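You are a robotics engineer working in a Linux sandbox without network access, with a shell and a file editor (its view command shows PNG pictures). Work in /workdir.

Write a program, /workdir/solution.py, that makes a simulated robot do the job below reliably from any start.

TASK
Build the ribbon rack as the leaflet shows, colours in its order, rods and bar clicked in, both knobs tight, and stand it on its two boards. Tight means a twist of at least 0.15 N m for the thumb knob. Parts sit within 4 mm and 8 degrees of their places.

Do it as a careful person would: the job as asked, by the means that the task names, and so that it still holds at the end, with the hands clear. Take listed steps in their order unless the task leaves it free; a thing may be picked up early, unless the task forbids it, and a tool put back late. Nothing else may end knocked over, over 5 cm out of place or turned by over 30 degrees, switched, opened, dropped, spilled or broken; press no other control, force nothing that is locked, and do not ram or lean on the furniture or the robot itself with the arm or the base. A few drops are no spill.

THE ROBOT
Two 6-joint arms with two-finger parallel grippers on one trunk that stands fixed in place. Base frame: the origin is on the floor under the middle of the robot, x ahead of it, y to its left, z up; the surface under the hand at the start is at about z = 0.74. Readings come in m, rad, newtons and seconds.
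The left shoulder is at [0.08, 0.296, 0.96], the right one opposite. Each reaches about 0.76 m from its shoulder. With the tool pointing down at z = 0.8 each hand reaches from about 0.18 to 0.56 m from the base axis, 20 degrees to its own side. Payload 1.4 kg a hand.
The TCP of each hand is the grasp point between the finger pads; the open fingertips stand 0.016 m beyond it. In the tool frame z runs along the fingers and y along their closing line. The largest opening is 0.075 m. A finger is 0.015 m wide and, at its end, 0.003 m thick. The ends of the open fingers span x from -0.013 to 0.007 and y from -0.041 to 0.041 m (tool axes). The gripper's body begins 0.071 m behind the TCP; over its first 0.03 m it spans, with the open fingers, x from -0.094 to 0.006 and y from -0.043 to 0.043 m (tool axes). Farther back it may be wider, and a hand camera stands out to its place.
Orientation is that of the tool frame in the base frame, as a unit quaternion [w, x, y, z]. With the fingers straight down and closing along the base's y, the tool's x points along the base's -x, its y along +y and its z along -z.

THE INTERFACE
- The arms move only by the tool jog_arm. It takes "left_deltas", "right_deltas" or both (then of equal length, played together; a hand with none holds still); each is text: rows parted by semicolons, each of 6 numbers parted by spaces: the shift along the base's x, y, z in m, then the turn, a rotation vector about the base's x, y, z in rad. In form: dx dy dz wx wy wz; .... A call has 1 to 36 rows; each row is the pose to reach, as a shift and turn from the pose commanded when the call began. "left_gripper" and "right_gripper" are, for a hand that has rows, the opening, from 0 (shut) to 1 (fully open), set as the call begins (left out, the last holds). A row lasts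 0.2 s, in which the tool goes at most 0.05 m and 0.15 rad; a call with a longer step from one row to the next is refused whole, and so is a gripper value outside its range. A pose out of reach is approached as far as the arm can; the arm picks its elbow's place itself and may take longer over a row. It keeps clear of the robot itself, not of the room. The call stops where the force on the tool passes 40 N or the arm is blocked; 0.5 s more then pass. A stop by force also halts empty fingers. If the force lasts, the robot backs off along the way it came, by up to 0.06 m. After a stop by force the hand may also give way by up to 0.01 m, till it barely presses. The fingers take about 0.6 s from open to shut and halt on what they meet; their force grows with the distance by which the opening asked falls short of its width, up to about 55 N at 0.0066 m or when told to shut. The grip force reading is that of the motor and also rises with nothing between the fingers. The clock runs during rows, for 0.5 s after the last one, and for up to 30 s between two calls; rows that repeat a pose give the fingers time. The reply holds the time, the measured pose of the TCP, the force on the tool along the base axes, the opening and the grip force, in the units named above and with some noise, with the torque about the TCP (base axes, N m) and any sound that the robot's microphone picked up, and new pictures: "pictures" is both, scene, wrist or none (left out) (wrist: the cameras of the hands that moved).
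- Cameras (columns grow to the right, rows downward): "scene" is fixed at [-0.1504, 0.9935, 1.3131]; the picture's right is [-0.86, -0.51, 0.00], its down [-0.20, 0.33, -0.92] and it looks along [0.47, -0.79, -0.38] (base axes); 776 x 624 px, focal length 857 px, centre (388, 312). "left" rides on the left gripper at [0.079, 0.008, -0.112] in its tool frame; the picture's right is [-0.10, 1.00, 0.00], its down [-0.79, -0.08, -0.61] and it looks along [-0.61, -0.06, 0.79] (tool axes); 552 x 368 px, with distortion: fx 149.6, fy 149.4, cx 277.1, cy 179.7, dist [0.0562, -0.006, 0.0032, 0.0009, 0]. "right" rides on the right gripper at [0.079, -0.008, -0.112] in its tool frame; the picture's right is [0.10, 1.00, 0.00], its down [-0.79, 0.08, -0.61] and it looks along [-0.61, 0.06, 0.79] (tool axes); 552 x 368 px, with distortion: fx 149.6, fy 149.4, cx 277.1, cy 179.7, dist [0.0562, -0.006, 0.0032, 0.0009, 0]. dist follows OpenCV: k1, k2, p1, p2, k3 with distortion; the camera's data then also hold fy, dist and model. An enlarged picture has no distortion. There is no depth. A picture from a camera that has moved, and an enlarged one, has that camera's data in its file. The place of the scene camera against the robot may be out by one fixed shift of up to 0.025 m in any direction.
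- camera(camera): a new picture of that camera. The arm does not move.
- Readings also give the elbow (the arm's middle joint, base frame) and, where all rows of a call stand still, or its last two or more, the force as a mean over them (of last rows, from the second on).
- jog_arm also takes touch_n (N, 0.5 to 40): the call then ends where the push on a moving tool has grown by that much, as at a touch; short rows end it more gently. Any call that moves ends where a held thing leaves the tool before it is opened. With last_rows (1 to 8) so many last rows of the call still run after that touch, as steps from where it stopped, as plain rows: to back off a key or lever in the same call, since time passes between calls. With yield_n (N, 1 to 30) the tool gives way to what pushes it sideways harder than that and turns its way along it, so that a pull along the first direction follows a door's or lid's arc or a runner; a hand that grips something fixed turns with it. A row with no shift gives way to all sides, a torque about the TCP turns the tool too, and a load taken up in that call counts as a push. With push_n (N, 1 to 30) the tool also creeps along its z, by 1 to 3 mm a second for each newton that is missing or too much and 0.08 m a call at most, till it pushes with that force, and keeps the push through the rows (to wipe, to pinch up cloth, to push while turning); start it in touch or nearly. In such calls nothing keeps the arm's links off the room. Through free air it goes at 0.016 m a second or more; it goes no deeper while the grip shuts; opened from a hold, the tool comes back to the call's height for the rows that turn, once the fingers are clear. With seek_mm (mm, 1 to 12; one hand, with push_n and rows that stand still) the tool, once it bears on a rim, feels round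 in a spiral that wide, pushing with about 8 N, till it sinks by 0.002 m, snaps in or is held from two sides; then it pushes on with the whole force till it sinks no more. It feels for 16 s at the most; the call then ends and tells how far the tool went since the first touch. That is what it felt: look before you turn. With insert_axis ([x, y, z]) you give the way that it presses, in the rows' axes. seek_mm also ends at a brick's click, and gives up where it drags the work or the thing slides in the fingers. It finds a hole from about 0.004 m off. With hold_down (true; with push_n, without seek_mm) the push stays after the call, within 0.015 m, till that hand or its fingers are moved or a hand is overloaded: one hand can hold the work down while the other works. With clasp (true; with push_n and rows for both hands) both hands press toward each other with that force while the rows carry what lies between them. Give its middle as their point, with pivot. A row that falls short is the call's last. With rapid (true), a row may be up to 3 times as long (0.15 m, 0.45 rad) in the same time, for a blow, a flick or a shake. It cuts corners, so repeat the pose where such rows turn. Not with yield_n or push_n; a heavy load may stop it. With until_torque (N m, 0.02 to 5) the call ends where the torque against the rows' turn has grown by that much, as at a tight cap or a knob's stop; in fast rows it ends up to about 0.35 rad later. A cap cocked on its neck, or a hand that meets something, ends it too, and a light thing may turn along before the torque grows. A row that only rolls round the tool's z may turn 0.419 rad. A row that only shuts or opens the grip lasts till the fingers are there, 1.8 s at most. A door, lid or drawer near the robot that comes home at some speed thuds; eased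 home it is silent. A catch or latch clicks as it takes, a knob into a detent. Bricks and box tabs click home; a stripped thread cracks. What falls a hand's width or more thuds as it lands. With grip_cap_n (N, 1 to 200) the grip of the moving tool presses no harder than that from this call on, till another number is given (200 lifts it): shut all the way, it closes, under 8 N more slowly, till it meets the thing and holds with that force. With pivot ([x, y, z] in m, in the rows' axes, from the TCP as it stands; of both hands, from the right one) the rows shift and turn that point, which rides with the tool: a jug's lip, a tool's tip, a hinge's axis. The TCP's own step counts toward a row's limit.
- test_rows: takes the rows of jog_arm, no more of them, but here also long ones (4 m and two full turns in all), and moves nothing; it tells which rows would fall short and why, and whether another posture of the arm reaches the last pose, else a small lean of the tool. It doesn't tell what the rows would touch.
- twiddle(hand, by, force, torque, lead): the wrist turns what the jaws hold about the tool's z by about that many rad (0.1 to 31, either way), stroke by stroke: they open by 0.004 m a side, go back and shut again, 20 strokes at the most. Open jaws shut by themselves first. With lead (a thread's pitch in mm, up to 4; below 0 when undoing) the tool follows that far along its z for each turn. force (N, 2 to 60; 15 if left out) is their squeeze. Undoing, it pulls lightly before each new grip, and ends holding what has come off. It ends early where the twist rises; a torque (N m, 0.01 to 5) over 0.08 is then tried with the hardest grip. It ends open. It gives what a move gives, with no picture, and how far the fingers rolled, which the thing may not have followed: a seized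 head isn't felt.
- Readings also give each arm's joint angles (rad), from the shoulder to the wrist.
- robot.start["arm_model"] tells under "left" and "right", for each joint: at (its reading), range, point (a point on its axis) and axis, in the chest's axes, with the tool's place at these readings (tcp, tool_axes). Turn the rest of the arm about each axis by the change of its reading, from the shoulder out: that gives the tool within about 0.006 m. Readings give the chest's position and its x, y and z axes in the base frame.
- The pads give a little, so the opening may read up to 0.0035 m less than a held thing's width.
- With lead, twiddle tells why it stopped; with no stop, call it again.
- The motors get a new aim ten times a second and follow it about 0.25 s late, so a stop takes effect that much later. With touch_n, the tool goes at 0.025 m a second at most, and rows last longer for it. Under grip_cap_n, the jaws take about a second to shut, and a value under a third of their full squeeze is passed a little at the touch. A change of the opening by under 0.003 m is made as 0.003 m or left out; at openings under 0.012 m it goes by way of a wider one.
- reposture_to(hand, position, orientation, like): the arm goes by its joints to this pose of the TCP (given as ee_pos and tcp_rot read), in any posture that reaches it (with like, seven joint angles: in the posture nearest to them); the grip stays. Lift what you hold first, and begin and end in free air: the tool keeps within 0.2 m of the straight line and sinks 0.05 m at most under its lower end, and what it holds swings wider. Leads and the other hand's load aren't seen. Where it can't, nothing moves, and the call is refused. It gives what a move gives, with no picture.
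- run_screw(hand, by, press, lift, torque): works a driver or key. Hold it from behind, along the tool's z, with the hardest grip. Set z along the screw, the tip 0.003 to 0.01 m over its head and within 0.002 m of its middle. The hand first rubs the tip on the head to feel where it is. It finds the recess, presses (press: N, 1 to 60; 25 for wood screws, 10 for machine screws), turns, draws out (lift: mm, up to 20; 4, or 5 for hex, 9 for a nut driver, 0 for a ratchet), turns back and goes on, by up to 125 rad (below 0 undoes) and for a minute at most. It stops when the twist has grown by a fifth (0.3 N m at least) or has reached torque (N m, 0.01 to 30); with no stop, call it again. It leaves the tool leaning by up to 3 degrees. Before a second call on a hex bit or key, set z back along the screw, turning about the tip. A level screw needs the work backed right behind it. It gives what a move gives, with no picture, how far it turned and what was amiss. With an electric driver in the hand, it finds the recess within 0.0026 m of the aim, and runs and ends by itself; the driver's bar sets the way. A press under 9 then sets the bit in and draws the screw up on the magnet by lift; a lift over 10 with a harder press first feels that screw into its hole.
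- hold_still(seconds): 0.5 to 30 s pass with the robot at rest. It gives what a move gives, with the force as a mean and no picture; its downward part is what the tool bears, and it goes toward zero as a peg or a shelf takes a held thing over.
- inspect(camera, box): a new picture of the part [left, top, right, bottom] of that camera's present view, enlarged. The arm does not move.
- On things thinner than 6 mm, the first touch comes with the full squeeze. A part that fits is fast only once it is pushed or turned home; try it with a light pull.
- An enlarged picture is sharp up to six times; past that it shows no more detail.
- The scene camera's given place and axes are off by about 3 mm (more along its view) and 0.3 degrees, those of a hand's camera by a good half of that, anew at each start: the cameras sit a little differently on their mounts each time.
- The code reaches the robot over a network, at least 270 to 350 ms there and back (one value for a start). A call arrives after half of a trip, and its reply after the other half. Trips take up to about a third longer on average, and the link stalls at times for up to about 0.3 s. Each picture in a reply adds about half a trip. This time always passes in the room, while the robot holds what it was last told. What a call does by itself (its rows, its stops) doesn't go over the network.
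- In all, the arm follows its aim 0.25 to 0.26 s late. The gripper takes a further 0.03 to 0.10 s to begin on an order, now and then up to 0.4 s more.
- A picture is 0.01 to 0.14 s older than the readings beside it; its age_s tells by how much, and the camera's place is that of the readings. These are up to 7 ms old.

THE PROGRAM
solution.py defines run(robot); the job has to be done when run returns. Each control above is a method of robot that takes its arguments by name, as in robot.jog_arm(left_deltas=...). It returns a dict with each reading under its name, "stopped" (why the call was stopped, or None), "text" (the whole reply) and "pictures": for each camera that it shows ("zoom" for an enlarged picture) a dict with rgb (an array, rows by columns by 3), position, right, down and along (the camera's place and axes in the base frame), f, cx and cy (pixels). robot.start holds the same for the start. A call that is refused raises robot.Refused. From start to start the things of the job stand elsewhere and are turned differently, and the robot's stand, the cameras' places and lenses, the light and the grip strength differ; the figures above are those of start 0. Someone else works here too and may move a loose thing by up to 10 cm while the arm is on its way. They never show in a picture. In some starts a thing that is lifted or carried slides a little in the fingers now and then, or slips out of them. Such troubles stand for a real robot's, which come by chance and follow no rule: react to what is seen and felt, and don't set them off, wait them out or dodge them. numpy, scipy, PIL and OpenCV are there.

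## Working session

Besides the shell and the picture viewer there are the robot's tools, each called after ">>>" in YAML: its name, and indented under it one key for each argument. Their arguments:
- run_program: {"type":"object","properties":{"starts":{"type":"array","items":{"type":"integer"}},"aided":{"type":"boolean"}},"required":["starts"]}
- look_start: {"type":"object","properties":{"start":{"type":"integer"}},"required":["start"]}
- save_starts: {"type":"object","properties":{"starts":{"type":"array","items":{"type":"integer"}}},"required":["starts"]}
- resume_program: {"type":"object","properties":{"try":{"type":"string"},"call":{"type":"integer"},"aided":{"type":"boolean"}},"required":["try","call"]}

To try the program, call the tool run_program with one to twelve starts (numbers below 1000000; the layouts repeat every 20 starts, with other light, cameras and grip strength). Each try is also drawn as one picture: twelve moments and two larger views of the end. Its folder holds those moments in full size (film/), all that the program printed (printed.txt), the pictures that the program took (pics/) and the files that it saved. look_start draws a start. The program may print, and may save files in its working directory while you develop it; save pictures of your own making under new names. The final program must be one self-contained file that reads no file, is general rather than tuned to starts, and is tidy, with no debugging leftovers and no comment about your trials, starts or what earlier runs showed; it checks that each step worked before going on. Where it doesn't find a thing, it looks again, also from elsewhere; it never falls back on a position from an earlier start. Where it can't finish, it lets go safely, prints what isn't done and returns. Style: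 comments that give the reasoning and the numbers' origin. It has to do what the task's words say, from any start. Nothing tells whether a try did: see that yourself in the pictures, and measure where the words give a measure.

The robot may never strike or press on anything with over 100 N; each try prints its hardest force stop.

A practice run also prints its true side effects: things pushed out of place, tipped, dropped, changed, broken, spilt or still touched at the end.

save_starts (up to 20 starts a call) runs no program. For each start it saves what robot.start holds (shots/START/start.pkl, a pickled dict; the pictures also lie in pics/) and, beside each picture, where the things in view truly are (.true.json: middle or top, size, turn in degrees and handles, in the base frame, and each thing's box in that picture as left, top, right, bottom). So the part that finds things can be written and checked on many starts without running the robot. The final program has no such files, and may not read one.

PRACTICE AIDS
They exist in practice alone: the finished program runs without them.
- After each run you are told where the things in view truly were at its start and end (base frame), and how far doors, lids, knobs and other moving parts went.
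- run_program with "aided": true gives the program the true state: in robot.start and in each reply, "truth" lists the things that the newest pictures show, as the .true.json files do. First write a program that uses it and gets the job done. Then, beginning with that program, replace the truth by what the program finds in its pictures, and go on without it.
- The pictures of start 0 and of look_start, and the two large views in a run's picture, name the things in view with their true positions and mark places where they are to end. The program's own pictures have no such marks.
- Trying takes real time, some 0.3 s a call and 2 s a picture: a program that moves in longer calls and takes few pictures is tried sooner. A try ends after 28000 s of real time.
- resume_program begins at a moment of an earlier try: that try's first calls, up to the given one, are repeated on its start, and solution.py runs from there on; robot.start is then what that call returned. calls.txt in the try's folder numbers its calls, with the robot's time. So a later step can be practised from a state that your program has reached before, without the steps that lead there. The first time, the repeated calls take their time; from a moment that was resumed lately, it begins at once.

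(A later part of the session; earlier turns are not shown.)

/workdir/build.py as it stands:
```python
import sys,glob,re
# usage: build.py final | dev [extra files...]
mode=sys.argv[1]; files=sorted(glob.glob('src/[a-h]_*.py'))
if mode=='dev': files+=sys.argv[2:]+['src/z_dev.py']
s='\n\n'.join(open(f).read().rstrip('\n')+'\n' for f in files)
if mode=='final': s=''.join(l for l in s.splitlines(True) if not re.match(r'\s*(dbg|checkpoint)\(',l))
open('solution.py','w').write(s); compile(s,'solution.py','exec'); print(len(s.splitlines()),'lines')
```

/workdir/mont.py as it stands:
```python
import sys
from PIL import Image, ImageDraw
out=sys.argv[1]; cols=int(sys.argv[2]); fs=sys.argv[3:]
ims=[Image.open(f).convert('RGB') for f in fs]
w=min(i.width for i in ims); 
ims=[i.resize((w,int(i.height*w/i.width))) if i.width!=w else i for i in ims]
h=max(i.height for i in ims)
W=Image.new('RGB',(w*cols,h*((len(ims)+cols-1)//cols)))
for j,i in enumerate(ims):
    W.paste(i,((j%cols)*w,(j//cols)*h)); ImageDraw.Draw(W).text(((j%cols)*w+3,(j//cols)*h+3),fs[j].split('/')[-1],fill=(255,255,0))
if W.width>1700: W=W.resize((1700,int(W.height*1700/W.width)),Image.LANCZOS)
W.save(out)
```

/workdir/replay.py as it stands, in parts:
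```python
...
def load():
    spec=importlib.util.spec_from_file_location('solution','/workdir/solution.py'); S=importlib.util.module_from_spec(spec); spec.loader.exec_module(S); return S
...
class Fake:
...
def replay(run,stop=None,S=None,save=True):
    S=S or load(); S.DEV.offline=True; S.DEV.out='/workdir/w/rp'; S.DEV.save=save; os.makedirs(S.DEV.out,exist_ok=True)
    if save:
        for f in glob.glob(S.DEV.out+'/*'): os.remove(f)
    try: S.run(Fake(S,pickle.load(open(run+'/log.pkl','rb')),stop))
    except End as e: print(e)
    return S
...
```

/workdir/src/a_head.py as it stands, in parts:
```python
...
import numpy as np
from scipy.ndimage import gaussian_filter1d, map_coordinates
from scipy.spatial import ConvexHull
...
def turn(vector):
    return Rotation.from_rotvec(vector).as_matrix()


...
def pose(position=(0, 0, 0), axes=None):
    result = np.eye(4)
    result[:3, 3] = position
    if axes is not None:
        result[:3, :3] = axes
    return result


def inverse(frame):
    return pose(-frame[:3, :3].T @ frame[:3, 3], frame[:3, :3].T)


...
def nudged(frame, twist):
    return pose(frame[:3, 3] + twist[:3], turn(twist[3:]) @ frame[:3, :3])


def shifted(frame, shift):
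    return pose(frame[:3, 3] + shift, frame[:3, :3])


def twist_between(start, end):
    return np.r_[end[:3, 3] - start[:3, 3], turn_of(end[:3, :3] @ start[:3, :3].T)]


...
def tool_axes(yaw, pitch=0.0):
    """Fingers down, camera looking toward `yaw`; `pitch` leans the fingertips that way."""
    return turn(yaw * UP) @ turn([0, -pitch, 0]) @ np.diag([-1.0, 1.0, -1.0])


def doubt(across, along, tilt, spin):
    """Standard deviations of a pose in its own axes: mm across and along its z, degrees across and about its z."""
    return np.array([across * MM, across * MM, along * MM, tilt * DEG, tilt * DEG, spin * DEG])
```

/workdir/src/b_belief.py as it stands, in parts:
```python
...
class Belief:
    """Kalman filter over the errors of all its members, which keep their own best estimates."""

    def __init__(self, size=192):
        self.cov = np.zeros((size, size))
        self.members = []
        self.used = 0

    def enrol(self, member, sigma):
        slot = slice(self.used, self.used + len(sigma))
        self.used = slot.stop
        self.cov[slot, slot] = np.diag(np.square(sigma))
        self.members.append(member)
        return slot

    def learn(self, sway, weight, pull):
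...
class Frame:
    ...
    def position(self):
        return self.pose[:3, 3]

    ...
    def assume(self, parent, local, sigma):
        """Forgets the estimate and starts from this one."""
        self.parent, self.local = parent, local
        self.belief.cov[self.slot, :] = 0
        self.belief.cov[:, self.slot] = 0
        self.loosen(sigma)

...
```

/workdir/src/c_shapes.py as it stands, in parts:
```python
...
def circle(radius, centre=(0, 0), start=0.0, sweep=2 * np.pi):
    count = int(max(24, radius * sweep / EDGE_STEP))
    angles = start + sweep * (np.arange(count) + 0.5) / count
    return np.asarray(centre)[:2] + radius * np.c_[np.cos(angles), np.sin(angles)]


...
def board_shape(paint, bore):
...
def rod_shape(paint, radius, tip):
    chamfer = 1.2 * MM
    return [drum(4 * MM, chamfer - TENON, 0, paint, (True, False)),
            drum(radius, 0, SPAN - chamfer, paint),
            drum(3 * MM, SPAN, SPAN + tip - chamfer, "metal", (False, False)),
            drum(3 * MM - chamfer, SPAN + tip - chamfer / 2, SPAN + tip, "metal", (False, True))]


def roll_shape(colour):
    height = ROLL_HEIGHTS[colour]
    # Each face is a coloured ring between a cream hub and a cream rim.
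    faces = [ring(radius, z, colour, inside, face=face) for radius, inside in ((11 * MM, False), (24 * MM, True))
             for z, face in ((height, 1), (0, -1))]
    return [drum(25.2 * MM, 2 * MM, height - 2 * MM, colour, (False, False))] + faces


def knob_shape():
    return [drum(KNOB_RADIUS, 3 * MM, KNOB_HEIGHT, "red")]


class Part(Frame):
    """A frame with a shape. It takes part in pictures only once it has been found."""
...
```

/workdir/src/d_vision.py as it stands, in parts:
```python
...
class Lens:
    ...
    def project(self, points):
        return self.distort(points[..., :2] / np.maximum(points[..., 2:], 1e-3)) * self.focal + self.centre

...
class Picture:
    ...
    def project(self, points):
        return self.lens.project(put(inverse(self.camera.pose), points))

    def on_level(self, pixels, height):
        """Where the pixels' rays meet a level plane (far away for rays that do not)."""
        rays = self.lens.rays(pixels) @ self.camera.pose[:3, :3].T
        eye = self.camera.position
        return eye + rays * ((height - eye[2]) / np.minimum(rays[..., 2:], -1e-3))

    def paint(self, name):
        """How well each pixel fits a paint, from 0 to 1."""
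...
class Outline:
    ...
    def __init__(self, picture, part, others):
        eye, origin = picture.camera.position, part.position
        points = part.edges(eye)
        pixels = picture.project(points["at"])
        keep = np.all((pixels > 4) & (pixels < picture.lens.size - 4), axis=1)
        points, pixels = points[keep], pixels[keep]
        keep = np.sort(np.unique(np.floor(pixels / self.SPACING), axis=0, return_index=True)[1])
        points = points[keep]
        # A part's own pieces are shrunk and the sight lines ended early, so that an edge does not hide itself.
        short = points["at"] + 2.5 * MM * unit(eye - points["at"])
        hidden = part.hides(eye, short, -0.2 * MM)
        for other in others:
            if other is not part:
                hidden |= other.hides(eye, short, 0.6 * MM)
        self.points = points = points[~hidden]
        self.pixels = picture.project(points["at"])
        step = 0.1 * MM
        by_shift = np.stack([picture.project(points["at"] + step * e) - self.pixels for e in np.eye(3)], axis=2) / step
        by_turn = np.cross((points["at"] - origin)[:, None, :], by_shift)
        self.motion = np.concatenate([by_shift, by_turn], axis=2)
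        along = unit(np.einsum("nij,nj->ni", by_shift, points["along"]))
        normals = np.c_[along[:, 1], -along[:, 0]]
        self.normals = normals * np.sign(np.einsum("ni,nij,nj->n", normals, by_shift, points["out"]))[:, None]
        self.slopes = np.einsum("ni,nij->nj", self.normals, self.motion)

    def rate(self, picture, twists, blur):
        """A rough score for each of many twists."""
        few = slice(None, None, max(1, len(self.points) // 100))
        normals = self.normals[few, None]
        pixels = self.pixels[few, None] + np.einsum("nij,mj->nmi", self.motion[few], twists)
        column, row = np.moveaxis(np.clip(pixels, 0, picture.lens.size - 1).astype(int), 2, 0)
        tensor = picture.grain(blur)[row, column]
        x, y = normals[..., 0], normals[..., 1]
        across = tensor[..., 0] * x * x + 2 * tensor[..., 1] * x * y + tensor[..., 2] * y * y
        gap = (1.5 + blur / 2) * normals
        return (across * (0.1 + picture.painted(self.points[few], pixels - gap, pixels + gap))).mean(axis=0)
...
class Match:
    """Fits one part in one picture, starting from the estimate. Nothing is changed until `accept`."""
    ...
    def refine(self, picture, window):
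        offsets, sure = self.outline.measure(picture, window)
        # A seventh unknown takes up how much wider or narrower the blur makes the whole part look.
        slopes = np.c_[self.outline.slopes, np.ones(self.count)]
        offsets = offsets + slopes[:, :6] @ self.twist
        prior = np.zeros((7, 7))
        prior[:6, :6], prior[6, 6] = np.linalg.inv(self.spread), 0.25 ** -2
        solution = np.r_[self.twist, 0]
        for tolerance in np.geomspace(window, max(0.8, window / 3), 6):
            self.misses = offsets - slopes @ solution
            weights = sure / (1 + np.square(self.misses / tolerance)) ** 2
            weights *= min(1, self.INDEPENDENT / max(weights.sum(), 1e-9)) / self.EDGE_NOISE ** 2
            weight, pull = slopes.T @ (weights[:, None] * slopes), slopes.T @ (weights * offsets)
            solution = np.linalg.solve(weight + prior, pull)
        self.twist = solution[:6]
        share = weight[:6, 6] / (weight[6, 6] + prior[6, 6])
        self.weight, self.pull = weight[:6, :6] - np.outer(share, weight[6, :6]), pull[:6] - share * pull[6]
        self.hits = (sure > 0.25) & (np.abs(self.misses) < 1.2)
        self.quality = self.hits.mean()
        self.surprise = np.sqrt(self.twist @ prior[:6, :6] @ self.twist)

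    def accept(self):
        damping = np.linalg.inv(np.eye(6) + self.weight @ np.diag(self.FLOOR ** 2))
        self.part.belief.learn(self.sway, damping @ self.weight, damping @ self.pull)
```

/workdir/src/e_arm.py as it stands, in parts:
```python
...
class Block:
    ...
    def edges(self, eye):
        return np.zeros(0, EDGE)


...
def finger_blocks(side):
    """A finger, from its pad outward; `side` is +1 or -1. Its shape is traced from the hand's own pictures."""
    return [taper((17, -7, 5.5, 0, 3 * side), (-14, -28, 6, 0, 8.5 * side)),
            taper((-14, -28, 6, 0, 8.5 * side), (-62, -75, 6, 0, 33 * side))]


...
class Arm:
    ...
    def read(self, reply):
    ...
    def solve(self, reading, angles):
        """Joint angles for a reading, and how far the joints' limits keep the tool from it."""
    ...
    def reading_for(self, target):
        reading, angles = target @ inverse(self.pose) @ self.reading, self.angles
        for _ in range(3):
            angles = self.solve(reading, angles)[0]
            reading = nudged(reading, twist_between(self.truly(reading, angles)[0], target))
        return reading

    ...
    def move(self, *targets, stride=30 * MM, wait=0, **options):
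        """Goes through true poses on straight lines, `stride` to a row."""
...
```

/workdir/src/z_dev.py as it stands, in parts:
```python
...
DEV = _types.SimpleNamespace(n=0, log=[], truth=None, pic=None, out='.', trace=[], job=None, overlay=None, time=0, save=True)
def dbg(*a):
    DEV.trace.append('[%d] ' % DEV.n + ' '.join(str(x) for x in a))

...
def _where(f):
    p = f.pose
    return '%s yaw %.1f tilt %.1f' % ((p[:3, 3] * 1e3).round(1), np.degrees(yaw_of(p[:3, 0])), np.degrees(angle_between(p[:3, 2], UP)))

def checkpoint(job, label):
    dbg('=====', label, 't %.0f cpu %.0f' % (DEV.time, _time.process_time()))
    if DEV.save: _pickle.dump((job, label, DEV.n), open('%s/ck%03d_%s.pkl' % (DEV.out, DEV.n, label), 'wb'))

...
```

```bash
cd /workdir && cat > src/f_find.py <<'EOF'
# ---------------------------------------------------------------------------------------------------------------------
# Finding the parts and keeping track of them.

def overlap(first, second):
    """Share of their joint area that the convex hulls of two sets of pixels have in common."""
    first, second = (cv2.convexHull(points.astype(np.float32)) for points in (first, second))
    common = cv2.intersectConvexConvex(first, second)[0]
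    return common / max(cv2.contourArea(first) + cv2.contourArea(second) - common, 1)


class Bench:
    """The arms and the parts."""

    GOOD = 0.6      # share of a part's visible edges that must be found in a picture

    def __init__(self, robot):
        self.robot, self.belief = robot, Belief()
        belief = self.belief
        self.left, self.right = Arm(robot, belief, "left"), Arm(robot, belief, "right")
        self.base = Part(belief, "teal board", board_shape("teal", 4 * MM), "teal")
        self.lid = Part(belief, "closing board", board_shape("wood", 3.5 * MM), "wood")
        self.bar = Part(belief, "guide bar", rod_shape("metal", 5.5 * MM, PIN), "metal")
        self.rods = [Part(belief, "rod", rod_shape("wood", 6 * MM, STUD), "wood") for _ in range(2)]
        self.rolls = {colour: Part(belief, colour + " roll", roll_shape(colour), colour) for colour in ROLL_HEIGHTS}
        self.knobs = [Part(belief, "knob", knob_shape(), "red") for _ in range(2)]
        self.parts = [self.base, self.lid, self.bar, *self.rods, *self.rolls.values(), *self.knobs]

    def solids(self):
        hands = [part for arm in (self.left, self.right) for part in arm.fingers + [arm.palm]]
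        return hands + [part for part in self.parts if part.found]

    def see(self, picture, part, search=None):
        """Learns from the part's look in a picture, if it is about where it is thought to be."""
        match = Match(picture, part, self.solids(), search)
        if match.quality < self.GOOD:
            return False
        match.accept()
        return True

    def look(self, arm, *parts, also=()):
        """One picture enlarged on the parts; tells for each whether it was seen."""
        picture = arm.picture(np.concatenate([part.edges(arm.camera.position)["at"] for part in parts]))
        seen = [self.see(picture, part) for part in parts]
        for part in also:
            self.see(picture, part)
        return seen

    def guesses(self, picture, part):
        """Poses of a loose part that would explain a patch of its paint, the likeliest first."""
        if part is self.bar:
            # Bare metal has no colour to go by, but the tray's three sockets are evenly spaced in a row.
            first, second = (rod.pose for rod in self.rods)
            return [shifted(a, a[:3, 3] - b[:3, 3]) for a, b in ((first, second), (second, first))]
        foot, middle = {self.base: (TABLE, 12 * MM), self.lid: (TRAY, 12 * MM)}.get(part, (TRAY, 14 * MM))
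        if part in self.rods:
            foot, middle = TRAY + 2 * MM + TENON, SPAN / 2
        count, labels = cv2.connectedComponents((picture.paint(part.paint) > 0.5).astype(np.uint8))
        rated = []
        for label in np.flatnonzero(np.bincount(labels.ravel()) >= 15)[1:]:
            pixels = np.argwhere(labels == label)[:, ::-1] + 0.5
            flat = picture.on_level(pixels, foot + middle)[:, :2]
            centre, size, angle = cv2.minAreaRect(flat.astype(np.float32))
            if part in self.rods:
                centre = picture.on_level(pixels.mean(axis=0), foot + middle)[:2]
            taken = any(other.found and other.paint == part.paint and other is not part
                        and np.linalg.norm(other.position[:2] - centre) < 20 * MM for other in self.parts)
            if taken or not (0.12 < centre[0] < 0.68 and -0.7 < centre[1] < 0.47):
                continue
            yaw = angle * DEG + (np.pi / 2 if size[0] > size[1] else 0)
            for flip in (0, np.pi) if part in (self.base, self.lid) else (0,):
                part.local = pose([*centre, foot], turn((yaw + flip) * UP))
                points = part.edges(picture.camera.position)
                drawn = picture.project(points["at"][points["paint"] == part.paint])
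                rated.append((overlap(pixels, drawn), part.local))
        return [guess for share, guess in sorted(rated, key=lambda pair: -pair[0])[:4] if share > 0.25]

    def spot(self, arm, overview, part):
        """Looks for a loose part anywhere in an overview, and checks each guess in an enlarged picture."""
        sigma = doubt(40, 2.5 if part in self.knobs else 0.5, 1 if part in self.rods + [self.bar] else 0.2, 30)
        part.found = False
        part.assume(None, pose(), sigma)
        guesses = self.guesses(overview, part)
        while guesses:
            # Guesses in one place differ only in their turn, and are judged in one picture.
            near = [np.linalg.norm(guess[:3, 3] - guesses[0][:3, 3]) < 5 * MM for guess in guesses]
            part.local = guesses[0]
            picture, matches = arm.picture(part.edges(arm.camera.position)["at"], margin=14), []
            for guess in (guess for guess, here in zip(guesses, near) if here):
                part.local = guess
                matches.append((Match(picture, part, self.solids(), doubt(7, 7, 5, 5)), guess))
            match, part.local = max(matches, key=lambda pair: pair[0].quality)
            if match.quality >= self.GOOD:
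                match.accept()
                part.found = True
                return True
            guesses = [guess for guess, here in zip(guesses, near) if not here]
        return False
EOF
cat > w/t1.py <<'EOF'
def run(robot):
    b = Bench(robot)
    for arm, y in ((b.left, .22), (b.right, -.22)):
        arm.move(pose([.3, y, .99], tool_axes(0, 12 * DEG)))
        p = arm.picture(b.left.tips.edges(0*UP)["at"] if arm is b.left else b.right.tips.edges(0*UP)["at"])
        m = Match(p, arm.tips, [])
        if m.quality > .5: m.accept()
        dbg('mount', (arm.camera.local[:3, 3] * 1e3).round(2))
    o = b.left.picture()
    for part in [b.base, *b.rolls.values()]: b.spot(b.left, o, part)
    o = b.right.picture()
    b.look(b.right, b.base)
    for part in [b.lid, *b.rods, b.bar, *b.knobs]: b.spot(b.right, o, part)
    for part in b.parts: print(part.name, part.found, _where(part))
    checkpoint(b, 'found')
    arm = b.right
    r = arm.robot.inspect(camera='right', box=[250, 20, 300, 170])['pictures']['zoom']; print(r['rgb'].shape, r['f'])
    r = arm.robot.inspect(camera='right', box=[200, 20, 400, 70])['pictures']['zoom']; print(r['rgb'].shape, r['f'])
    # backlash test above the teal board
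    for arm, yaw in ((b.right, 30), (b.left, -30)):
        T = pose(b.base.position + [0.02, 0, .09], tool_axes(yaw * DEG, 15 * DEG))
        home = arm.pose
        arm.move(shifted(T, .1 * UP)); b.look(arm, b.base); arm.move(T); b.look(arm, b.base)
        for d in ([3, 0, 0], [3, 0, 0], [-3, 0, 0], [-3, 0, 0], [0, 3, 0], [0, 3, 0], [0, -3, 0], [0, -3, 0], [0, 0, -3], [0, 0, -3], [0, 0, 3], [0, 0, 3]) if arm is b.right else ():
            arm.jog([np.r_[d, 0, 0, 0] * MM]); b.look(arm, b.base)
        arm.move(shifted(T, .1 * UP), home)
EOF
python build.py dev w/t1.py
```

```text
1002 lines
```

>>> run_program:
  starts: [0]
  aided: true

```text
start 0: the program ran to its end; ended at 0 s after 0 calls; force stops 0; side effects: none; picture: runs/007_start0/film.png
truly, at the start (base frame, m): rack end board middle [0.434, 0.014, 0.747], turned 135.0 degrees; closing board middle [0.386, -0.151, 0.751], turned -89.0 degrees; ribbon roll middle [0.354, 0.196, 0.753], turned -91.0 degrees; ribbon roll middle [0.519, 0.277, 0.755], turned -91.0 degrees; ribbon roll middle [0.273, 0.282, 0.756], turned -91.0 degrees; ribbon roll middle [0.436, 0.195, 0.757], turned -91.0 degrees; ribbon roll middle [0.355, 0.28, 0.757], turned -91.0 degrees; ribbon roll middle [0.272, 0.198, 0.756], turned -91.0 degrees; ribbon roll middle [0.437, 0.279, 0.755], turned -91.0 degrees; ribbon roll middle [0.518, 0.193, 0.753], turned -91.0 degrees; reel rod middle [0.533, -0.186, 0.81], turned -89.0 degrees; thumb knob middle [0.399, -0.26, 0.751], turned 70.0 degrees; reel rod middle [0.534, -0.241, 0.81], turned -89.0 degrees; thumb knob middle [0.471, -0.236, 0.751], turned 37.0 degrees; guide bar middle [0.532, -0.131, 0.804], turned -89.0 degrees; reel tray middle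 [0.396, 0.237, 0.745], turned -91.0 degrees
truly, at the end (base frame, m): rack end board middle [0.434, 0.014, 0.747], turned 135.0 degrees; closing board middle [0.386, -0.151, 0.751], turned -89.0 degrees; ribbon roll middle [0.354, 0.196, 0.753], turned -91.0 degrees; ribbon roll middle [0.519, 0.277, 0.755], turned -91.0 degrees; ribbon roll middle [0.273, 0.282, 0.756], turned -91.0 degrees; ribbon roll middle [0.436, 0.195, 0.757], turned -91.0 degrees; ribbon roll middle [0.355, 0.28, 0.757], turned -91.0 degrees; ribbon roll middle [0.272, 0.198, 0.756], turned -91.0 degrees; ribbon roll middle [0.437, 0.279, 0.755], turned -91.0 degrees; ribbon roll middle [0.518, 0.193, 0.753], turned -91.0 degrees; reel rod middle [0.533, -0.186, 0.81], turned -89.0 degrees; thumb knob middle [0.399, -0.26, 0.751], turned 70.0 degrees; reel rod middle [0.534, -0.241, 0.81], turned -89.0 degrees; thumb knob middle [0.471, -0.236, 0.751], turned 37.0 degrees; guide bar middle [0.532, -0.131, 0.804], turned -89.0 degrees; reel tray middle [0.396, 0.237, 0.745], turned -91.0 degrees
Traceback (most recent call last):
  File "solution.py", line 995, in run
    _run(_Robot(robot))
    ~~~~^^^^^^^^^^^^^^^
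  File "solution.py", line 879, in run
    b = Bench(robot)
  File "solution.py", line 803, in __init__
    self.knobs = [Part(belief, "knob", knob_shape(), "red") for _ in range(2)]
                  ~~~~^^^^^^^^^^^^^^^^^^^^^^^^^^^^^^^^^^^^^
  File "solution.py", line 325, in __init__
    super().__init__(belief)
    ~~~~~~~~~~~~~~~~^^^^^^^^
  File "solution.py", line 143, in __init__
    self.slot = belief.enrol(self, sigma)
                ~~~~~~~~~~~~^^^^^^^^^^^^^
  File "solution.py", line 121, in enrol
    self.cov[slot, slot] = np.diag(np.square(sigma))
    ~~~~~~~~^^^^^^^^^^^^
ValueError: could not broadcast input array from shape (6,6) into shape (4,4)

calls 0 pics 1 cpu 1
```

```bash
cd /workdir && python - <<'EOF'
import re
s=open('src/b_belief.py').read()
s=s.replace('''    def __init__(self, size=192):
        self.cov = np.zeros((size, size))
        self.members = []
        self.used = 0

    def enrol(self, member, sigma):
        slot = slice(self.used, self.used + len(sigma))
        self.used = slot.stop
        self.cov[slot, slot] = np.diag(np.square(sigma))
        self.members.append(member)
        return slot
''','''    def __init__(self):
        self.cov = np.zeros((0, 0))
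        self.members = []

    def enrol(self, member, sigma):
        """Makes room for a member's errors, and tells where."""
        self.cov = block_diag(self.cov, np.diag(np.square(sigma)))
        self.members.append(member)
        return slice(len(self.cov) - len(sigma), len(self.cov))
''')
open('src/b_belief.py','w').write(s)
s=open('src/a_head.py').read()
s=s.replace("from scipy.ndimage","from scipy.linalg import block_diag\nfrom scipy.ndimage")
open('src/a_head.py','w').write(s)
EOF
python build.py dev w/t1.py
cat > w/smoke.py <<'EOF'
import sys; sys.path.insert(0,'/workdir')
import replay,pickle,numpy as np,time,json
S=replay.load()
class R:
    class Refused(Exception): pass
    def __init__(s,i): s.start=pickle.load(open(f'shots/{i}/start.pkl','rb'))
    def camera(s,camera): return s.start
    def inspect(s,camera,box): return {'pictures':{'zoom':s.start['pictures'][camera]}}
r=R(0); b=S.Bench(r); t=time.time()
o=b.left.picture()
for part in [b.base,*b.rolls.values()]: b.spot(b.left,o,part)
print(time.time()-t); t=time.time()
T=S.pose([.3,.22,.99],S.tool_axes(0,.2)); print(b.left.reading_for(T),time.time()-t)
print('\n'.join(S.DEV.trace))
EOF
python w/smoke.py
```

```text
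1001 lines
0.5011320114135742
[[-0.98  0.01  0.21  0.3 ]
 [ 0.01  1.   -0.    0.22]
 [-0.21 -0.   -0.98  0.99]
 [ 0.    0.    0.    1.  ]] 0.0021436214447021484
[0]     match teal board q 0.80 n 64 s 1.0 mm [-4.   5.4 11. ] deg [ 0.9 -2.5  1.8] f 150
[0]     match teal board q 1.00 n 67 s 0.9 mm [-3.4  6.7 11.7] deg [ 0.5 -1.6  1.1] f 150
[0]       took teal board [435.7  18.  740. ] yaw 136.8 tilt 0.0
[0]     match red roll q 1.00 n 36 s 2.1 mm [  1.4  -1.9 -10.2] deg [-1.7  0.5 -5.3] f 150
[0]       took red roll [351.2 202.3 743.9] yaw 121.7 tilt 0.0
[0]     match orange roll q 0.88 n 24 s 0.9 mm [ 3.1 -1.3 -3.5] deg [-0.2  0.7 -4.8] f 150
[0]       took orange roll [526.  288.8 743.9] yaw 78.7 tilt 0.0
[0]     match yellow roll q 1.00 n 44 s 1.9 mm [-0.1 -2.2  6.5] deg [ 1.1  0.6 -9.9] f 150
[0]       took yellow roll [278.5 282.6 744.1] yaw 74.3 tilt 0.0
[0]     match green roll q 0.96 n 27 s 0.3 mm [-7.2  2.8 -0.2] deg [ 0.  -0.1  1.6] f 150
[0]       took green roll [442.7 198.8 744. ] yaw 175.9 tilt 0.0
[0]     match purple roll q 0.91 n 34 s 1.0 mm [-2.8 -1.7 -1.4] deg [-0.   0.2 -9.2] f 150
[0]       took purple roll [361.8 283.6 743.8] yaw 77.8 tilt 0.0
[0]     match blue roll q 1.00 n 42 s 2.0 mm [-0.1  0.6 -3.3] deg [ 0.3 -0.7  4.8] f 150
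[0]       took blue roll [275.4 197.6 743.7] yaw 79.2 tilt 0.0
[0]     match pink roll q 1.00 n 26 s 0.3 mm [-5.  -0.3  0. ] deg [-0.  -0.1 -5.4] f 150
[0]       took pink roll [440.9 284.  744. ] yaw 169.3 tilt 0.0
[0]     match black roll q 0.74 n 19 s 0.2 mm [-4.1  1.2  0.1] deg [ 0.  -0.1  0.9] f 150
[0]       took black roll [524.9 199.5 744. ] yaw 60.8 tilt 0.0
```

>>> run_program:
  starts: [0]
  aided: true

```text
start 0: the program ran to its end; ended at 60 s after 59 calls; force stops 0; side effects: none; picture: runs/008_start0/film.png
truly, at the start (base frame, m): rack end board middle [0.434, 0.014, 0.747], turned 135.0 degrees; closing board middle [0.386, -0.151, 0.751], turned -89.0 degrees; ribbon roll middle [0.354, 0.196, 0.753], turned -91.0 degrees; ribbon roll middle [0.519, 0.277, 0.755], turned -91.0 degrees; ribbon roll middle [0.273, 0.282, 0.756], turned -91.0 degrees; ribbon roll middle [0.436, 0.195, 0.757], turned -91.0 degrees; ribbon roll middle [0.355, 0.28, 0.757], turned -91.0 degrees; ribbon roll middle [0.272, 0.198, 0.756], turned -91.0 degrees; ribbon roll middle [0.437, 0.279, 0.755], turned -91.0 degrees; ribbon roll middle [0.518, 0.193, 0.753], turned -91.0 degrees; reel rod middle [0.533, -0.186, 0.81], turned -89.0 degrees; thumb knob middle [0.399, -0.26, 0.751], turned 70.0 degrees; reel rod middle [0.534, -0.241, 0.81], turned -89.0 degrees; thumb knob middle [0.471, -0.236, 0.751], turned 37.0 degrees; guide bar middle [0.532, -0.131, 0.804], turned -89.0 degrees; reel tray middle [0.396, 0.237, 0.745], turned -91.0 degrees
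truly, at the end (base frame, m): rack end board middle [0.434, 0.014, 0.747], turned 135.0 degrees; closing board middle [0.386, -0.151, 0.751], turned -89.0 degrees; ribbon roll middle [0.354, 0.196, 0.753], turned -91.0 degrees; ribbon roll middle [0.519, 0.277, 0.755], turned -91.0 degrees; ribbon roll middle [0.273, 0.282, 0.756], turned -91.0 degrees; ribbon roll middle [0.436, 0.195, 0.757], turned -91.0 degrees; ribbon roll middle [0.355, 0.28, 0.757], turned -91.0 degrees; ribbon roll middle [0.272, 0.198, 0.756], turned -91.0 degrees; ribbon roll middle [0.437, 0.279, 0.755], turned -91.0 degrees; ribbon roll middle [0.518, 0.193, 0.753], turned -91.0 degrees; reel rod middle [0.533, -0.186, 0.81], turned -89.0 degrees; thumb knob middle [0.399, -0.26, 0.751], turned 70.0 degrees; reel rod middle [0.534, -0.241, 0.81], turned -89.0 degrees; thumb knob middle [0.471, -0.236, 0.751], turned 37.0 degrees; guide bar middle [0.532, -0.131, 0.804], turned -89.0 degrees; reel tray middle [0.396, 0.237, 0.745], turned -91.0 degrees
teal board True [436.3  17.8 740.2] yaw 135.7 tilt 0.1
closing board True [ 389.3 -146.5  744. ] yaw -89.1 tilt 0.4
guide bar True [ 533.7 -127.   758.1] yaw 90.3 tilt 0.7
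rod True [ 535.6 -236.6  758. ] yaw 90.0 tilt 0.6
rod True [ 534.6 -182.1  758. ] yaw 85.3 tilt 0.7
red roll True [352.4 197.6 744. ] yaw 172.3 tilt 0.0
orange roll True [518.  279.3 744. ] yaw 77.9 tilt 0.0
yellow roll True [271.5 283.1 744. ] yaw 33.1 tilt 0.0
green roll True [434.5 196.4 744. ] yaw 66.8 tilt 0.0
purple roll True [353.8 281.8 744. ] yaw 173.7 tilt 0.0
blue roll True [270.2 198.9 744.1] yaw 130.6 tilt 0.0
pink roll True [436.4 280.9 744. ] yaw 100.5 tilt 0.0
black roll True [516.9 195.3 744. ] yaw 168.5 tilt 0.0
knob True [ 404.  -257.   741.9] yaw 69.5 tilt 0.1
knob True [ 476.1 -232.9  741.3] yaw 144.1 tilt 0.1
(372, 552, 3) 387.5
(372, 552, 3) 431.2
calls 59 pics 40 cpu 5
```

```bash
cd /workdir && cut -c1-170 runs/008_start0/trace.txt | grep -v took | awk 'NR<8 || NR>16' ; cd runs/008_start0; python ../../mont.py ../../w/m.png 3 $(ls v*.jpg | awk 'NR==1||NR==3||NR==4||NR==11||NR==13||NR==14||NR==16||NR==17||NR==20')
```

```text
[1]   ~ jog_ l 2r [-48.1 -21.2   1.2] 11.9°  -> [300.6 220.1 989.8] F [0.6 0.4 0.9] T [ 0.01  0.02 -0.03] w 75.0 t1  
[2]     match fingertips q 1.00 n 58 s 3.9 mm [-4.4 -0.3  4.2] deg [-0.1 -0.3  0. ] f 661
[2] mount [  74.95    8.13 -107.59]
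[3]   ~ jog_ r 7r [  9.4 203.7  31.1] 11.9°  -> [ 299.1 -219.6  991.1] F [-0.2 -0.8 -0.6] T [ 0.02 -0.01  0.02] w 75.0 t4  
[4]     match fingertips q 1.00 n 57 s 1.4 mm [-2.   0.   0.4] deg [ 0.1 -0.1 -0.1] f 661
[4] mount [  77.12   -8.08 -111.26]
[6]     match teal board q 0.71 n 268 s 1.5 mm [-3.8  7.1 11. ] deg [ 0.9 -0.3  0.8] f 757
[16]     match teal board q 0.78 n 249 s 0.9 mm [-14.4 -11.5 -14. ] deg [-1.3  2.  -1.4] f 780
[17]     match closing board q 0.80 n 227 s 3.2 mm [ 0.7  1.7 -1.9] deg [-0.3 -1.2 -0.1] f 550
[17]     match closing board q 0.72 n 218 s 3.2 mm [ 0.8  1.8 -2.2] deg [-0.2 -1.1 -0. ] f 550
[18]     match rod q 0.86 n 116 s 0.7 mm [-2.6 -0.  -0.1] deg [0.6 0.4 0.6] f 866
[19]     match rod q 0.86 n 116 s 0.9 mm [-6.4 -0.6  0. ] deg [  0.4   0.7 -12.1] f 874
[20]     match guide bar q 0.09 n 68 s 1.2 mm [-3.8 -9.2  0.2] deg [-1.2  0.2 -0.3] f 899
[21]     match guide bar q 0.88 n 114 s 0.3 mm [0.  0.1 0.1] deg [0.1 0.  6.6] f 900
[22]     match knob q 0.98 n 58 s 1.2 mm [ 3.3  1.1 -2.5] deg [ -0.    0.1 -21.7] f 905
[23]     match knob q 0.98 n 52 s 2.3 mm [ 4.2 -0.6 -3.1] deg [ 0.1  0.3 50.4] f 903
[23] ===== found t 4 cpu 3
[26]   ~ jog_ r 10r [155.5 233.6 -70.4] 29.6°  -> [452.6  10.6 913.7] F [-1.  -1.  -0.1] T [-0.02  0.01 -0.01] w 75.0 t22  
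[27]     match teal board q 0.69 n 213 s 2.5 mm [-3.7 -3.8 -0.4] deg [-0.8  1.   0.2] f 370
[28]   ~ jog_ r 4r [ -4.   -1.9 -93.8] 0.2°  -> [447.1   7.9 823.4] F [-1.1 -1.2  0. ] T [-0.01 -0.03  0.01] w 75.0 t25  
[29]     match teal board q 0.77 n 244 s 5.1 mm [5.9 2.7 6. ] deg [ 0.6 -0.6 -0.2] f 310
[30]   ~ jog_ r 1r [3. 0. 0.] 0.0°  -> [453.9  12.9 829. ] F [-0.6 -1.2  0.9] T [-0.01 -0.01  0.  ] w 75.0 t27  
[31]     match teal board q 0.81 n 227 s 1.3 mm [0.6 0.1 0.2] deg [-0.1 -0.  -0. ] f 312
[32]   ~ jog_ r 1r [3. 0. 0.] 0.0°  -> [456.6  12.8 828.1] F [-2.  -2.1 -0.6] T [ 0.01  0.   -0.04] w 75.0 t28  
[33]     match teal board q 0.83 n 228 s 3.6 mm [ 1.1 -1.4 -0.1] deg [-0.2 -0.1 -0.1] f 313
[34]   ~ jog_ r 1r [-3.  0.  0.] 0.0°  -> [453.2  11.9 824.3] F [ 1.4  1.3 -0.1] T [-0.01  0.04  0.  ] w 75.0 t30  
[35]     match teal board q 0.80 n 232 s 3.8 mm [-0.2  1.5  0.7] deg [ 0.1 -0.1  0. ] f 307
[36]   ~ jog_ r 1r [-3.  0.  0.] 0.0°  -> [450.2  10.7 822.8] F [0.4 1.6 0.7] T [-0.04 -0.02 -0.04] w 75.0 t32  
[37]     match teal board q 0.80 n 232 s 1.9 mm [-0.7  0.3  0. ] deg [-0.  -0.   0.1] f 303
[38]   ~ jog_ r 1r [0. 3. 0.] 0.0°  -> [452.   13.3 826.5] F [-0.3  0.1 -1. ] T [ 0.   -0.05 -0.03] w 75.0 t34  
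[39]     match teal board q 0.82 n 224 s 0.9 mm [ 0.3 -0.1  0. ] deg [-0.1 -0.  -0. ] f 309
[40]   ~ jog_ r 1r [0. 3. 0.] 0.0°  -> [451.5  17.2 828.3] F [-0.8 -2.3 -0.3] T [ 0.02 -0.02  0.04] w 75.0 t35  
[41]     match teal board q 0.82 n 226 s 1.2 mm [-0.1  0.4 -0.1] deg [-0.  -0.   0.1] f 312
[42]   ~ jog_ r 1r [ 0. -3.  0.] 0.0°  -> [451.1  14.9 825.2] F [-2.6 -1.6 -0.2] T [ 0.01 -0.02 -0.01] w 75.0 t37  
[43]     match teal board q 0.80 n 225 s 3.8 mm [ 1.  -1.1  0.2] deg [-0.1 -0.  -0.1] f 307
[44]   ~ jog_ r 1r [ 0. -3.  0.] 0.0°  -> [450.3  12.5 823.3] F [ 1.   1.7 -0.3] T [ 0.   -0.01  0.  ] w 75.0 t39  
[45]     match teal board q 0.79 n 232 s 3.7 mm [ 1.  -0.6  0.5] deg [ 0.  -0.2 -0.2] f 305
[46]   ~ jog_ r 1r [ 0.  0. -3.] 0.0°  -> [450.4  12.9 821.8] F [-0.2  0.2  0.1] T [ 0.02 -0.01 -0.03] w 75.0 t41  
[47]     match teal board q 0.78 n 232 s 1.1 mm [-0.3 -0.1 -0. ] deg [-0.  -0.1 -0.1] f 303
[48]   ~ jog_ r 1r [ 0.  0. -3.] 0.0°  -> [450.1  12.9 818.3] F [0. 1. 0.] T [ 0.06 -0.02  0.  ] w 75.0 t42  
[49]     match teal board q 0.79 n 227 s 0.5 mm [-0.   0.  -0.1] deg [-0.1  0.  -0. ] f 301
[50]   ~ jog_ r 1r [0. 0. 3.] 0.0°  -> [450.1  12.  819. ] F [-0.2 -0.5 -1.2] T [0.   0.03 0.02] w 75.0 t44  
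[51]     match teal board q 0.77 n 236 s 3.0 mm [ 0.5 -0.6  0.4] deg [-0.1 -0.1 -0.1] f 301
[52]   ~ jog_ r 1r [0. 0. 3.] 0.0°  -> [449.1  11.8 819.9] F [-0.4  0.7 -0.8] T [-0.04  0.    0.01] w 75.0 t46  
[53]     match teal board q 0.79 n 232 s 1.7 mm [-0.4  0.4  0.1] deg [-0.  0. -0.] f 301
[54]   ~ jog_ r 14r [-154.5 -232.2  174. ] 30.2°  -> [ 298.  -220.  1001.3] F [0.6 0.5 1.3] T [0.03 0.02 0.04] w 75.0 t50  
[55]   ~ jog_ l 9r [ 162.  -206.2  -59.9] 30.1°  -> [463.1  15.5 931.1] F [-2.8  2.1 -0.4] T [-0.03 -0.01  0.02] w 75.0 t53  
[56]     match teal board q 0.44 n 369 s 2.5 mm [ -7.6 -10.4   3.2] deg [-0.5 -0.2 -0.1] f 551
[57]   ~ jog_ l 4r [  -0.3   -1.6 -101.1] 0.7°  -> [462.2  13.4 830.9] F [-1.9  0.1 -0.1] T [ 0.02 -0.02  0.04] w 75.0 t55  
[58]     match teal board q 0.78 n 341 s 2.2 mm [-8.  -9.9  2.8] deg [-0.4 -0.1  0.1] f 407
[59]   ~ jog_ l 13r [-163.8  204.1  158.8] 30.4°  -> [296.  215.2 989. ] F [ 0.9 -0.3  0.7] T [-0.02  0.02 -0.01] w 75.0 t60  
```

View /workdir/w/m.png

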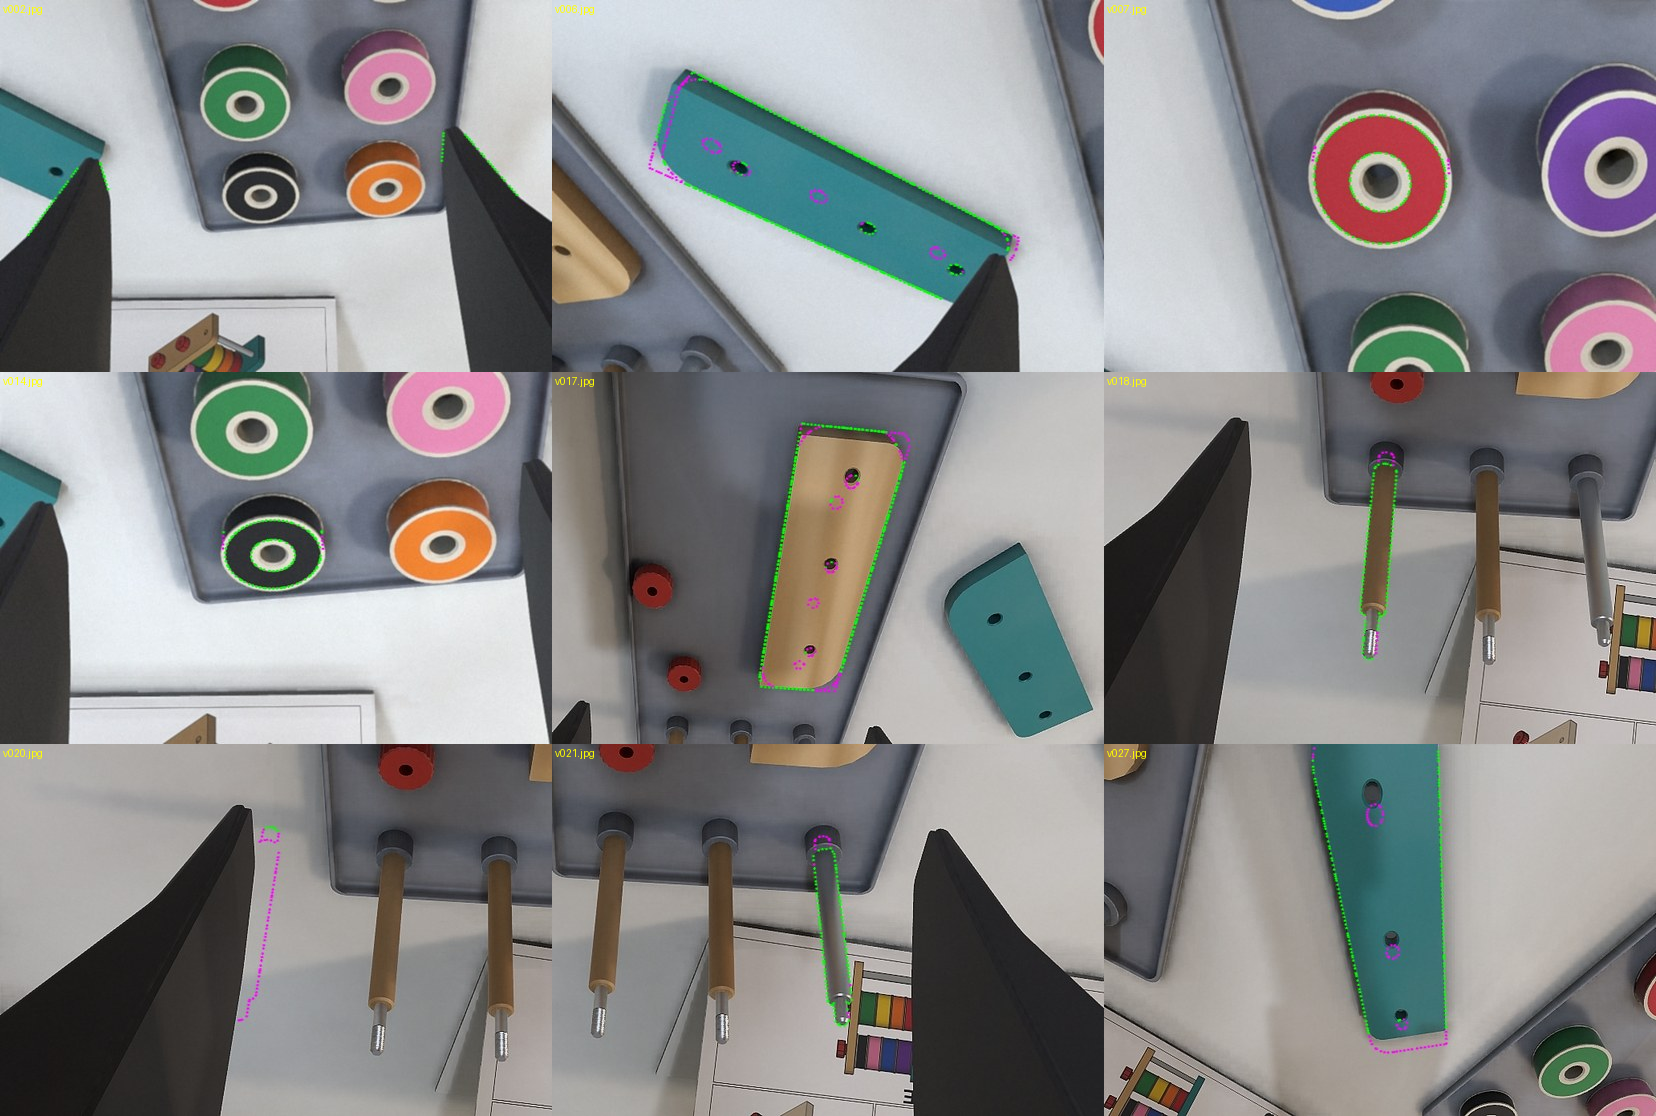

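```bash
cd /workdir && python - <<'EOF'
s=open('src/d_vision.py').read()
s=s.replace('''        self.slopes = np.einsum("ni,nij->nj", self.normals, self.motion)

    def rate(self, picture, twists, blur):
        """A rough score for each of many twists."""
        few = slice(None, None, max(1, len(self.points) // 100))
''','''        self.slopes = np.einsum("ni,nij->nj", self.normals, self.motion)
        # Points along a long side all say the same; those on ends, corners and holes are worth more. Worth is the
        # inverse of how many points face the same way on the same line.
        lines = (self.normals * self.pixels).sum(axis=1)
        alike = (self.normals @ self.normals.T > 0.97) & (np.abs(self.normals @ self.pixels.T - lines[:, None]) < 4)
        worth = alike.sum(axis=1) ** -0.6
        self.worth = worth / max(worth.sum(), 1e-9)

    def rate(self, picture, twists, blur):
        """A rough score for each of many twists."""
        few = np.searchsorted(np.cumsum(self.worth), (np.arange(100) + 0.5) / 100)
''')
s=s.replace("self.quality = self.hits.mean()","self.quality = self.hits @ self.outline.worth")
open('src/d_vision.py','w').write(s)
EOF
python build.py dev w/t1.py; python replay.py runs/008_start0 >/dev/null; grep match w/rp/trace.txt | grep board | cut -c1-150
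cat > w/id.py <<'EOF'
import sys; sys.path.insert(0,'/workdir')
import replay,pickle,numpy as np
S=replay.load()
def series(run,side):
    log=pickle.load(open(run+'/log.pkl','rb')); f=replay.Fake(S,log); arm=S.Arm(f,S.Belief(),side)
    cmd=arm.reading.copy(); out=[]
    for i,(n,kw,r) in enumerate(log):
        if n!='jog_arm' and n!='hold_still': continue
        if side+'_deltas' in kw: cmd=S.nudged(cmd,np.array(kw[side+'_deltas'].split(';')[-1].split(),float))
        elif n=='jog_arm': continue
        arm.read(r); qc=arm.solve(cmd,arm.angles)[0]; qm=arm.solve(arm.reading,arm.angles)[0]
        out.append((i,qc,qm,S.twist_between(cmd,arm.reading),kw))
    return out
if __name__=='__main__':
    o=series(sys.argv[1],sys.argv[2]); np.set_printoptions(precision=1,formatter={'float':lambda v:'%6.1f'%v})
    for a,b in zip(o,o[1:]): print(b[0],'dcmd',(b[1]-a[1])*1e3,'dq',(b[2]-a[2])*1e3,'err',(b[2]-b[1])*1e3,b[3][:3]*1e3)
EOF
python w/id.py runs/008_start0 right
```

```text
1007 lines
[6]     match teal board q 0.30 n 263 s 1.5 mm [-3.8  7.  11. ] deg [ 1.  -0.3  0.9] f 757
[6]     match teal board q 0.55 n 261 s 2.7 mm [ 6.3 -1.8 -2.3] deg [-1.4 -2.9  0.9] f 757
[16]     match teal board q 0.39 n 258 s 0.7 mm [-21.9  -4.3 -13.8] deg [-1.3  1.9 -0.4] f 780
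[17]     match closing board q 0.58 n 219 s 1.7 mm [  4.9   3.5 -12. ] deg [-3.  -0.5 -0. ] f 550
[17]     match closing board q 0.34 n 218 s 1.4 mm [  6.6   3.9 -13.6] deg [-1.5 -0.1  0. ] f 550
[18]     match closing board unseen 0
[18]     match closing board unseen 0
26 dcmd [ 364.3 1169.9 -1435.8  234.2   -7.8 -153.8] dq [ 361.3 1166.1 -1402.6  224.0   -5.6 -146.9] err [  -1.2   -1.7   26.8   -1.1    0.6    5.1] [  -3.0   -3.0   -5.9]
28 dcmd [   2.0  -94.4  555.9 -458.4   -0.1   -0.4] dq [   3.4 -105.7  562.8 -465.2    1.6   -1.5] err [   0.1  -13.0   33.7   -7.9    2.3    4.1] [  -4.5   -3.8   -2.4]
30 dcmd [  -3.7   13.0  -24.4   11.2   -0.9   -3.6] dq [  -1.3   14.1  -48.0   13.2   -2.2   -2.1] err [   2.6  -11.9   10.1   -5.9    0.9    5.5] [  -0.7    1.2    3.2]
32 dcmd [  -3.7   13.6  -25.6   11.8   -0.8   -3.6] dq [  -3.1   16.0  -26.6   13.0    0.3   -3.1] err [   3.1   -9.5    9.1   -4.7    2.1    6.0] [  -1.0    1.1    2.3]
34 dcmd [   3.7  -13.5   25.4  -11.7    0.9    3.6] dq [   2.4   -4.2   22.6  -10.2   -1.0    0.8] err [   1.8   -0.2    6.3   -3.2    0.2    3.3] [  -1.4    0.2   -1.5]
36 dcmd [   3.7  -13.1   24.7  -11.3    0.8    3.6] dq [   2.6   -8.8   22.3   -8.2    2.4    0.6] err [   0.8    4.2    3.9   -0.0    1.8    0.2] [  -1.4   -1.0   -3.0]
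38 dcmd [   4.6   10.7  -20.1    9.7    1.0    4.5] dq [   1.5    1.8  -17.8    7.2    0.1    3.2] err [  -2.3   -4.7    6.3   -2.5    0.8   -1.1] [   0.4   -1.4    0.7]
40 dcmd [   4.6   11.0  -20.7   10.0    1.0    4.5] dq [   6.0    3.1  -12.7    4.5   -0.9    3.5] err [  -0.8  -12.6   14.2   -8.0   -1.1   -2.0] [  -0.1   -0.5    2.5]
42 dcmd [  -4.6  -10.9   20.6   -9.9   -1.0   -4.5] dq [  -3.4    1.2    9.9   -4.8   -1.1   -0.6] err [   0.4   -0.5    3.5   -2.8   -1.2    1.9] [  -0.5    0.2   -0.6]
44 dcmd [  -4.6  -10.7   20.2   -9.7   -1.0   -4.5] dq [  -2.3   -6.8   20.3  -11.0    0.5   -2.3] err [   2.7    3.4    3.7   -4.1    0.4    4.1] [  -1.3    0.8   -2.5]
46 dcmd [  -0.0    2.6    7.2   -9.7    0.0   -0.0] dq [   0.8    0.7    4.7   -7.2    1.0    0.6] err [   3.4    1.5    1.2   -1.6    1.3    4.7] [  -1.2    1.2   -1.0]
48 dcmd [  -0.0    2.7    7.0   -9.7   -0.0   -0.0] dq [   0.4    2.0   10.4  -12.3    0.1    0.4] err [   3.8    0.8    4.6   -4.2    1.4    5.0] [  -1.5    1.2   -1.5]
50 dcmd [  -0.0   -2.9   -6.7    9.6    0.0   -0.0] dq [  -1.0   -0.3   -2.3    5.2    0.8   -1.1] err [   2.8    3.3    9.0   -8.6    2.2    4.0] [  -1.5    0.3   -3.8]
52 dcmd [   0.0   -2.4   -7.5    9.9   -0.0    0.0] dq [   0.1    1.4   -6.6   10.6   -2.4    0.5] err [   2.9    7.1   10.0   -7.9   -0.2    4.5] [  -2.5    0.1   -5.9]
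54 dcmd [-359.9 -1086.9  850.7  262.4   18.4  166.3] dq [-360.0 -1094.2  835.4  270.7   21.2  161.4] err [   2.8   -0.2   -5.3    0.5    2.7   -0.4] [   0.9    0.6    1.4]
```

```bash
cd /workdir && cat > w/rect.py <<'EOF'
import sys; sys.path.insert(0,'/workdir')
import replay,pickle,numpy as np,cv2
from scipy.optimize import least_squares
S=replay.load(); S.Bench.GOOD=.45
M=[]; S.DEV.hooks=[lambda m:M.append((S.DEV.n,m,S.inverse(m._pic.camera.pose)@m.part.pose))]
replay.replay('runs/008_start0',S=S,save=False)
rows=[]
for n,m,T in M:
    if 'board' not in m.part.name or n not in (6,16,17,27,29,56,58): continue
    p=m._pic; print(n,m.part.name,m.quality)
    y,x=np.meshgrid(np.arange(-95,95,1/8)+1/16,np.arange(-36,36,1/8)+1/16)
    uv=p.lens.project(S.put(T,np.stack([x,y,0*x+14],-1)*1e-3)).astype(np.float32)-.5
    im=cv2.remap(np.clip(p.rgb*1.3,0,255),uv[...,0],uv[...,1],cv2.INTER_CUBIC).clip(0,255).astype(np.uint8)
    o=m.part.shape[0].rim
    for q in o[::2]: cv2.circle(im,(int((q[1]*1e3+95)*8),int((q[0]*1e3+36)*8)),1,(255,0,255),-1)
    for h in S.HOLES.values():
        for a in np.arange(0,6.28,.4):
            for r in (3,4,5): cv2.circle(im,(int((h[1]*1e3+95+r*np.cos(a))*8),int((h[0]*1e3+36+r*np.sin(a))*8)),1,(255,255,0),-1)
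    if n in (16,17,58): rows.append(im)
cv2.imwrite('w/m.png',np.concatenate(rows)[...,::-1])
EOF
python w/rect.py | tail -8
```

```text
(372, 552, 3) 387.5
(372, 552, 3) 431.2
calls 59 pics 40 cpu 5
6 teal board 0.549140336015148
16 teal board 0.6121171432844241
17 closing board 0.5435438240005628
27 teal board 0.47762509314969825
58 teal board 0.49851041206276026
```

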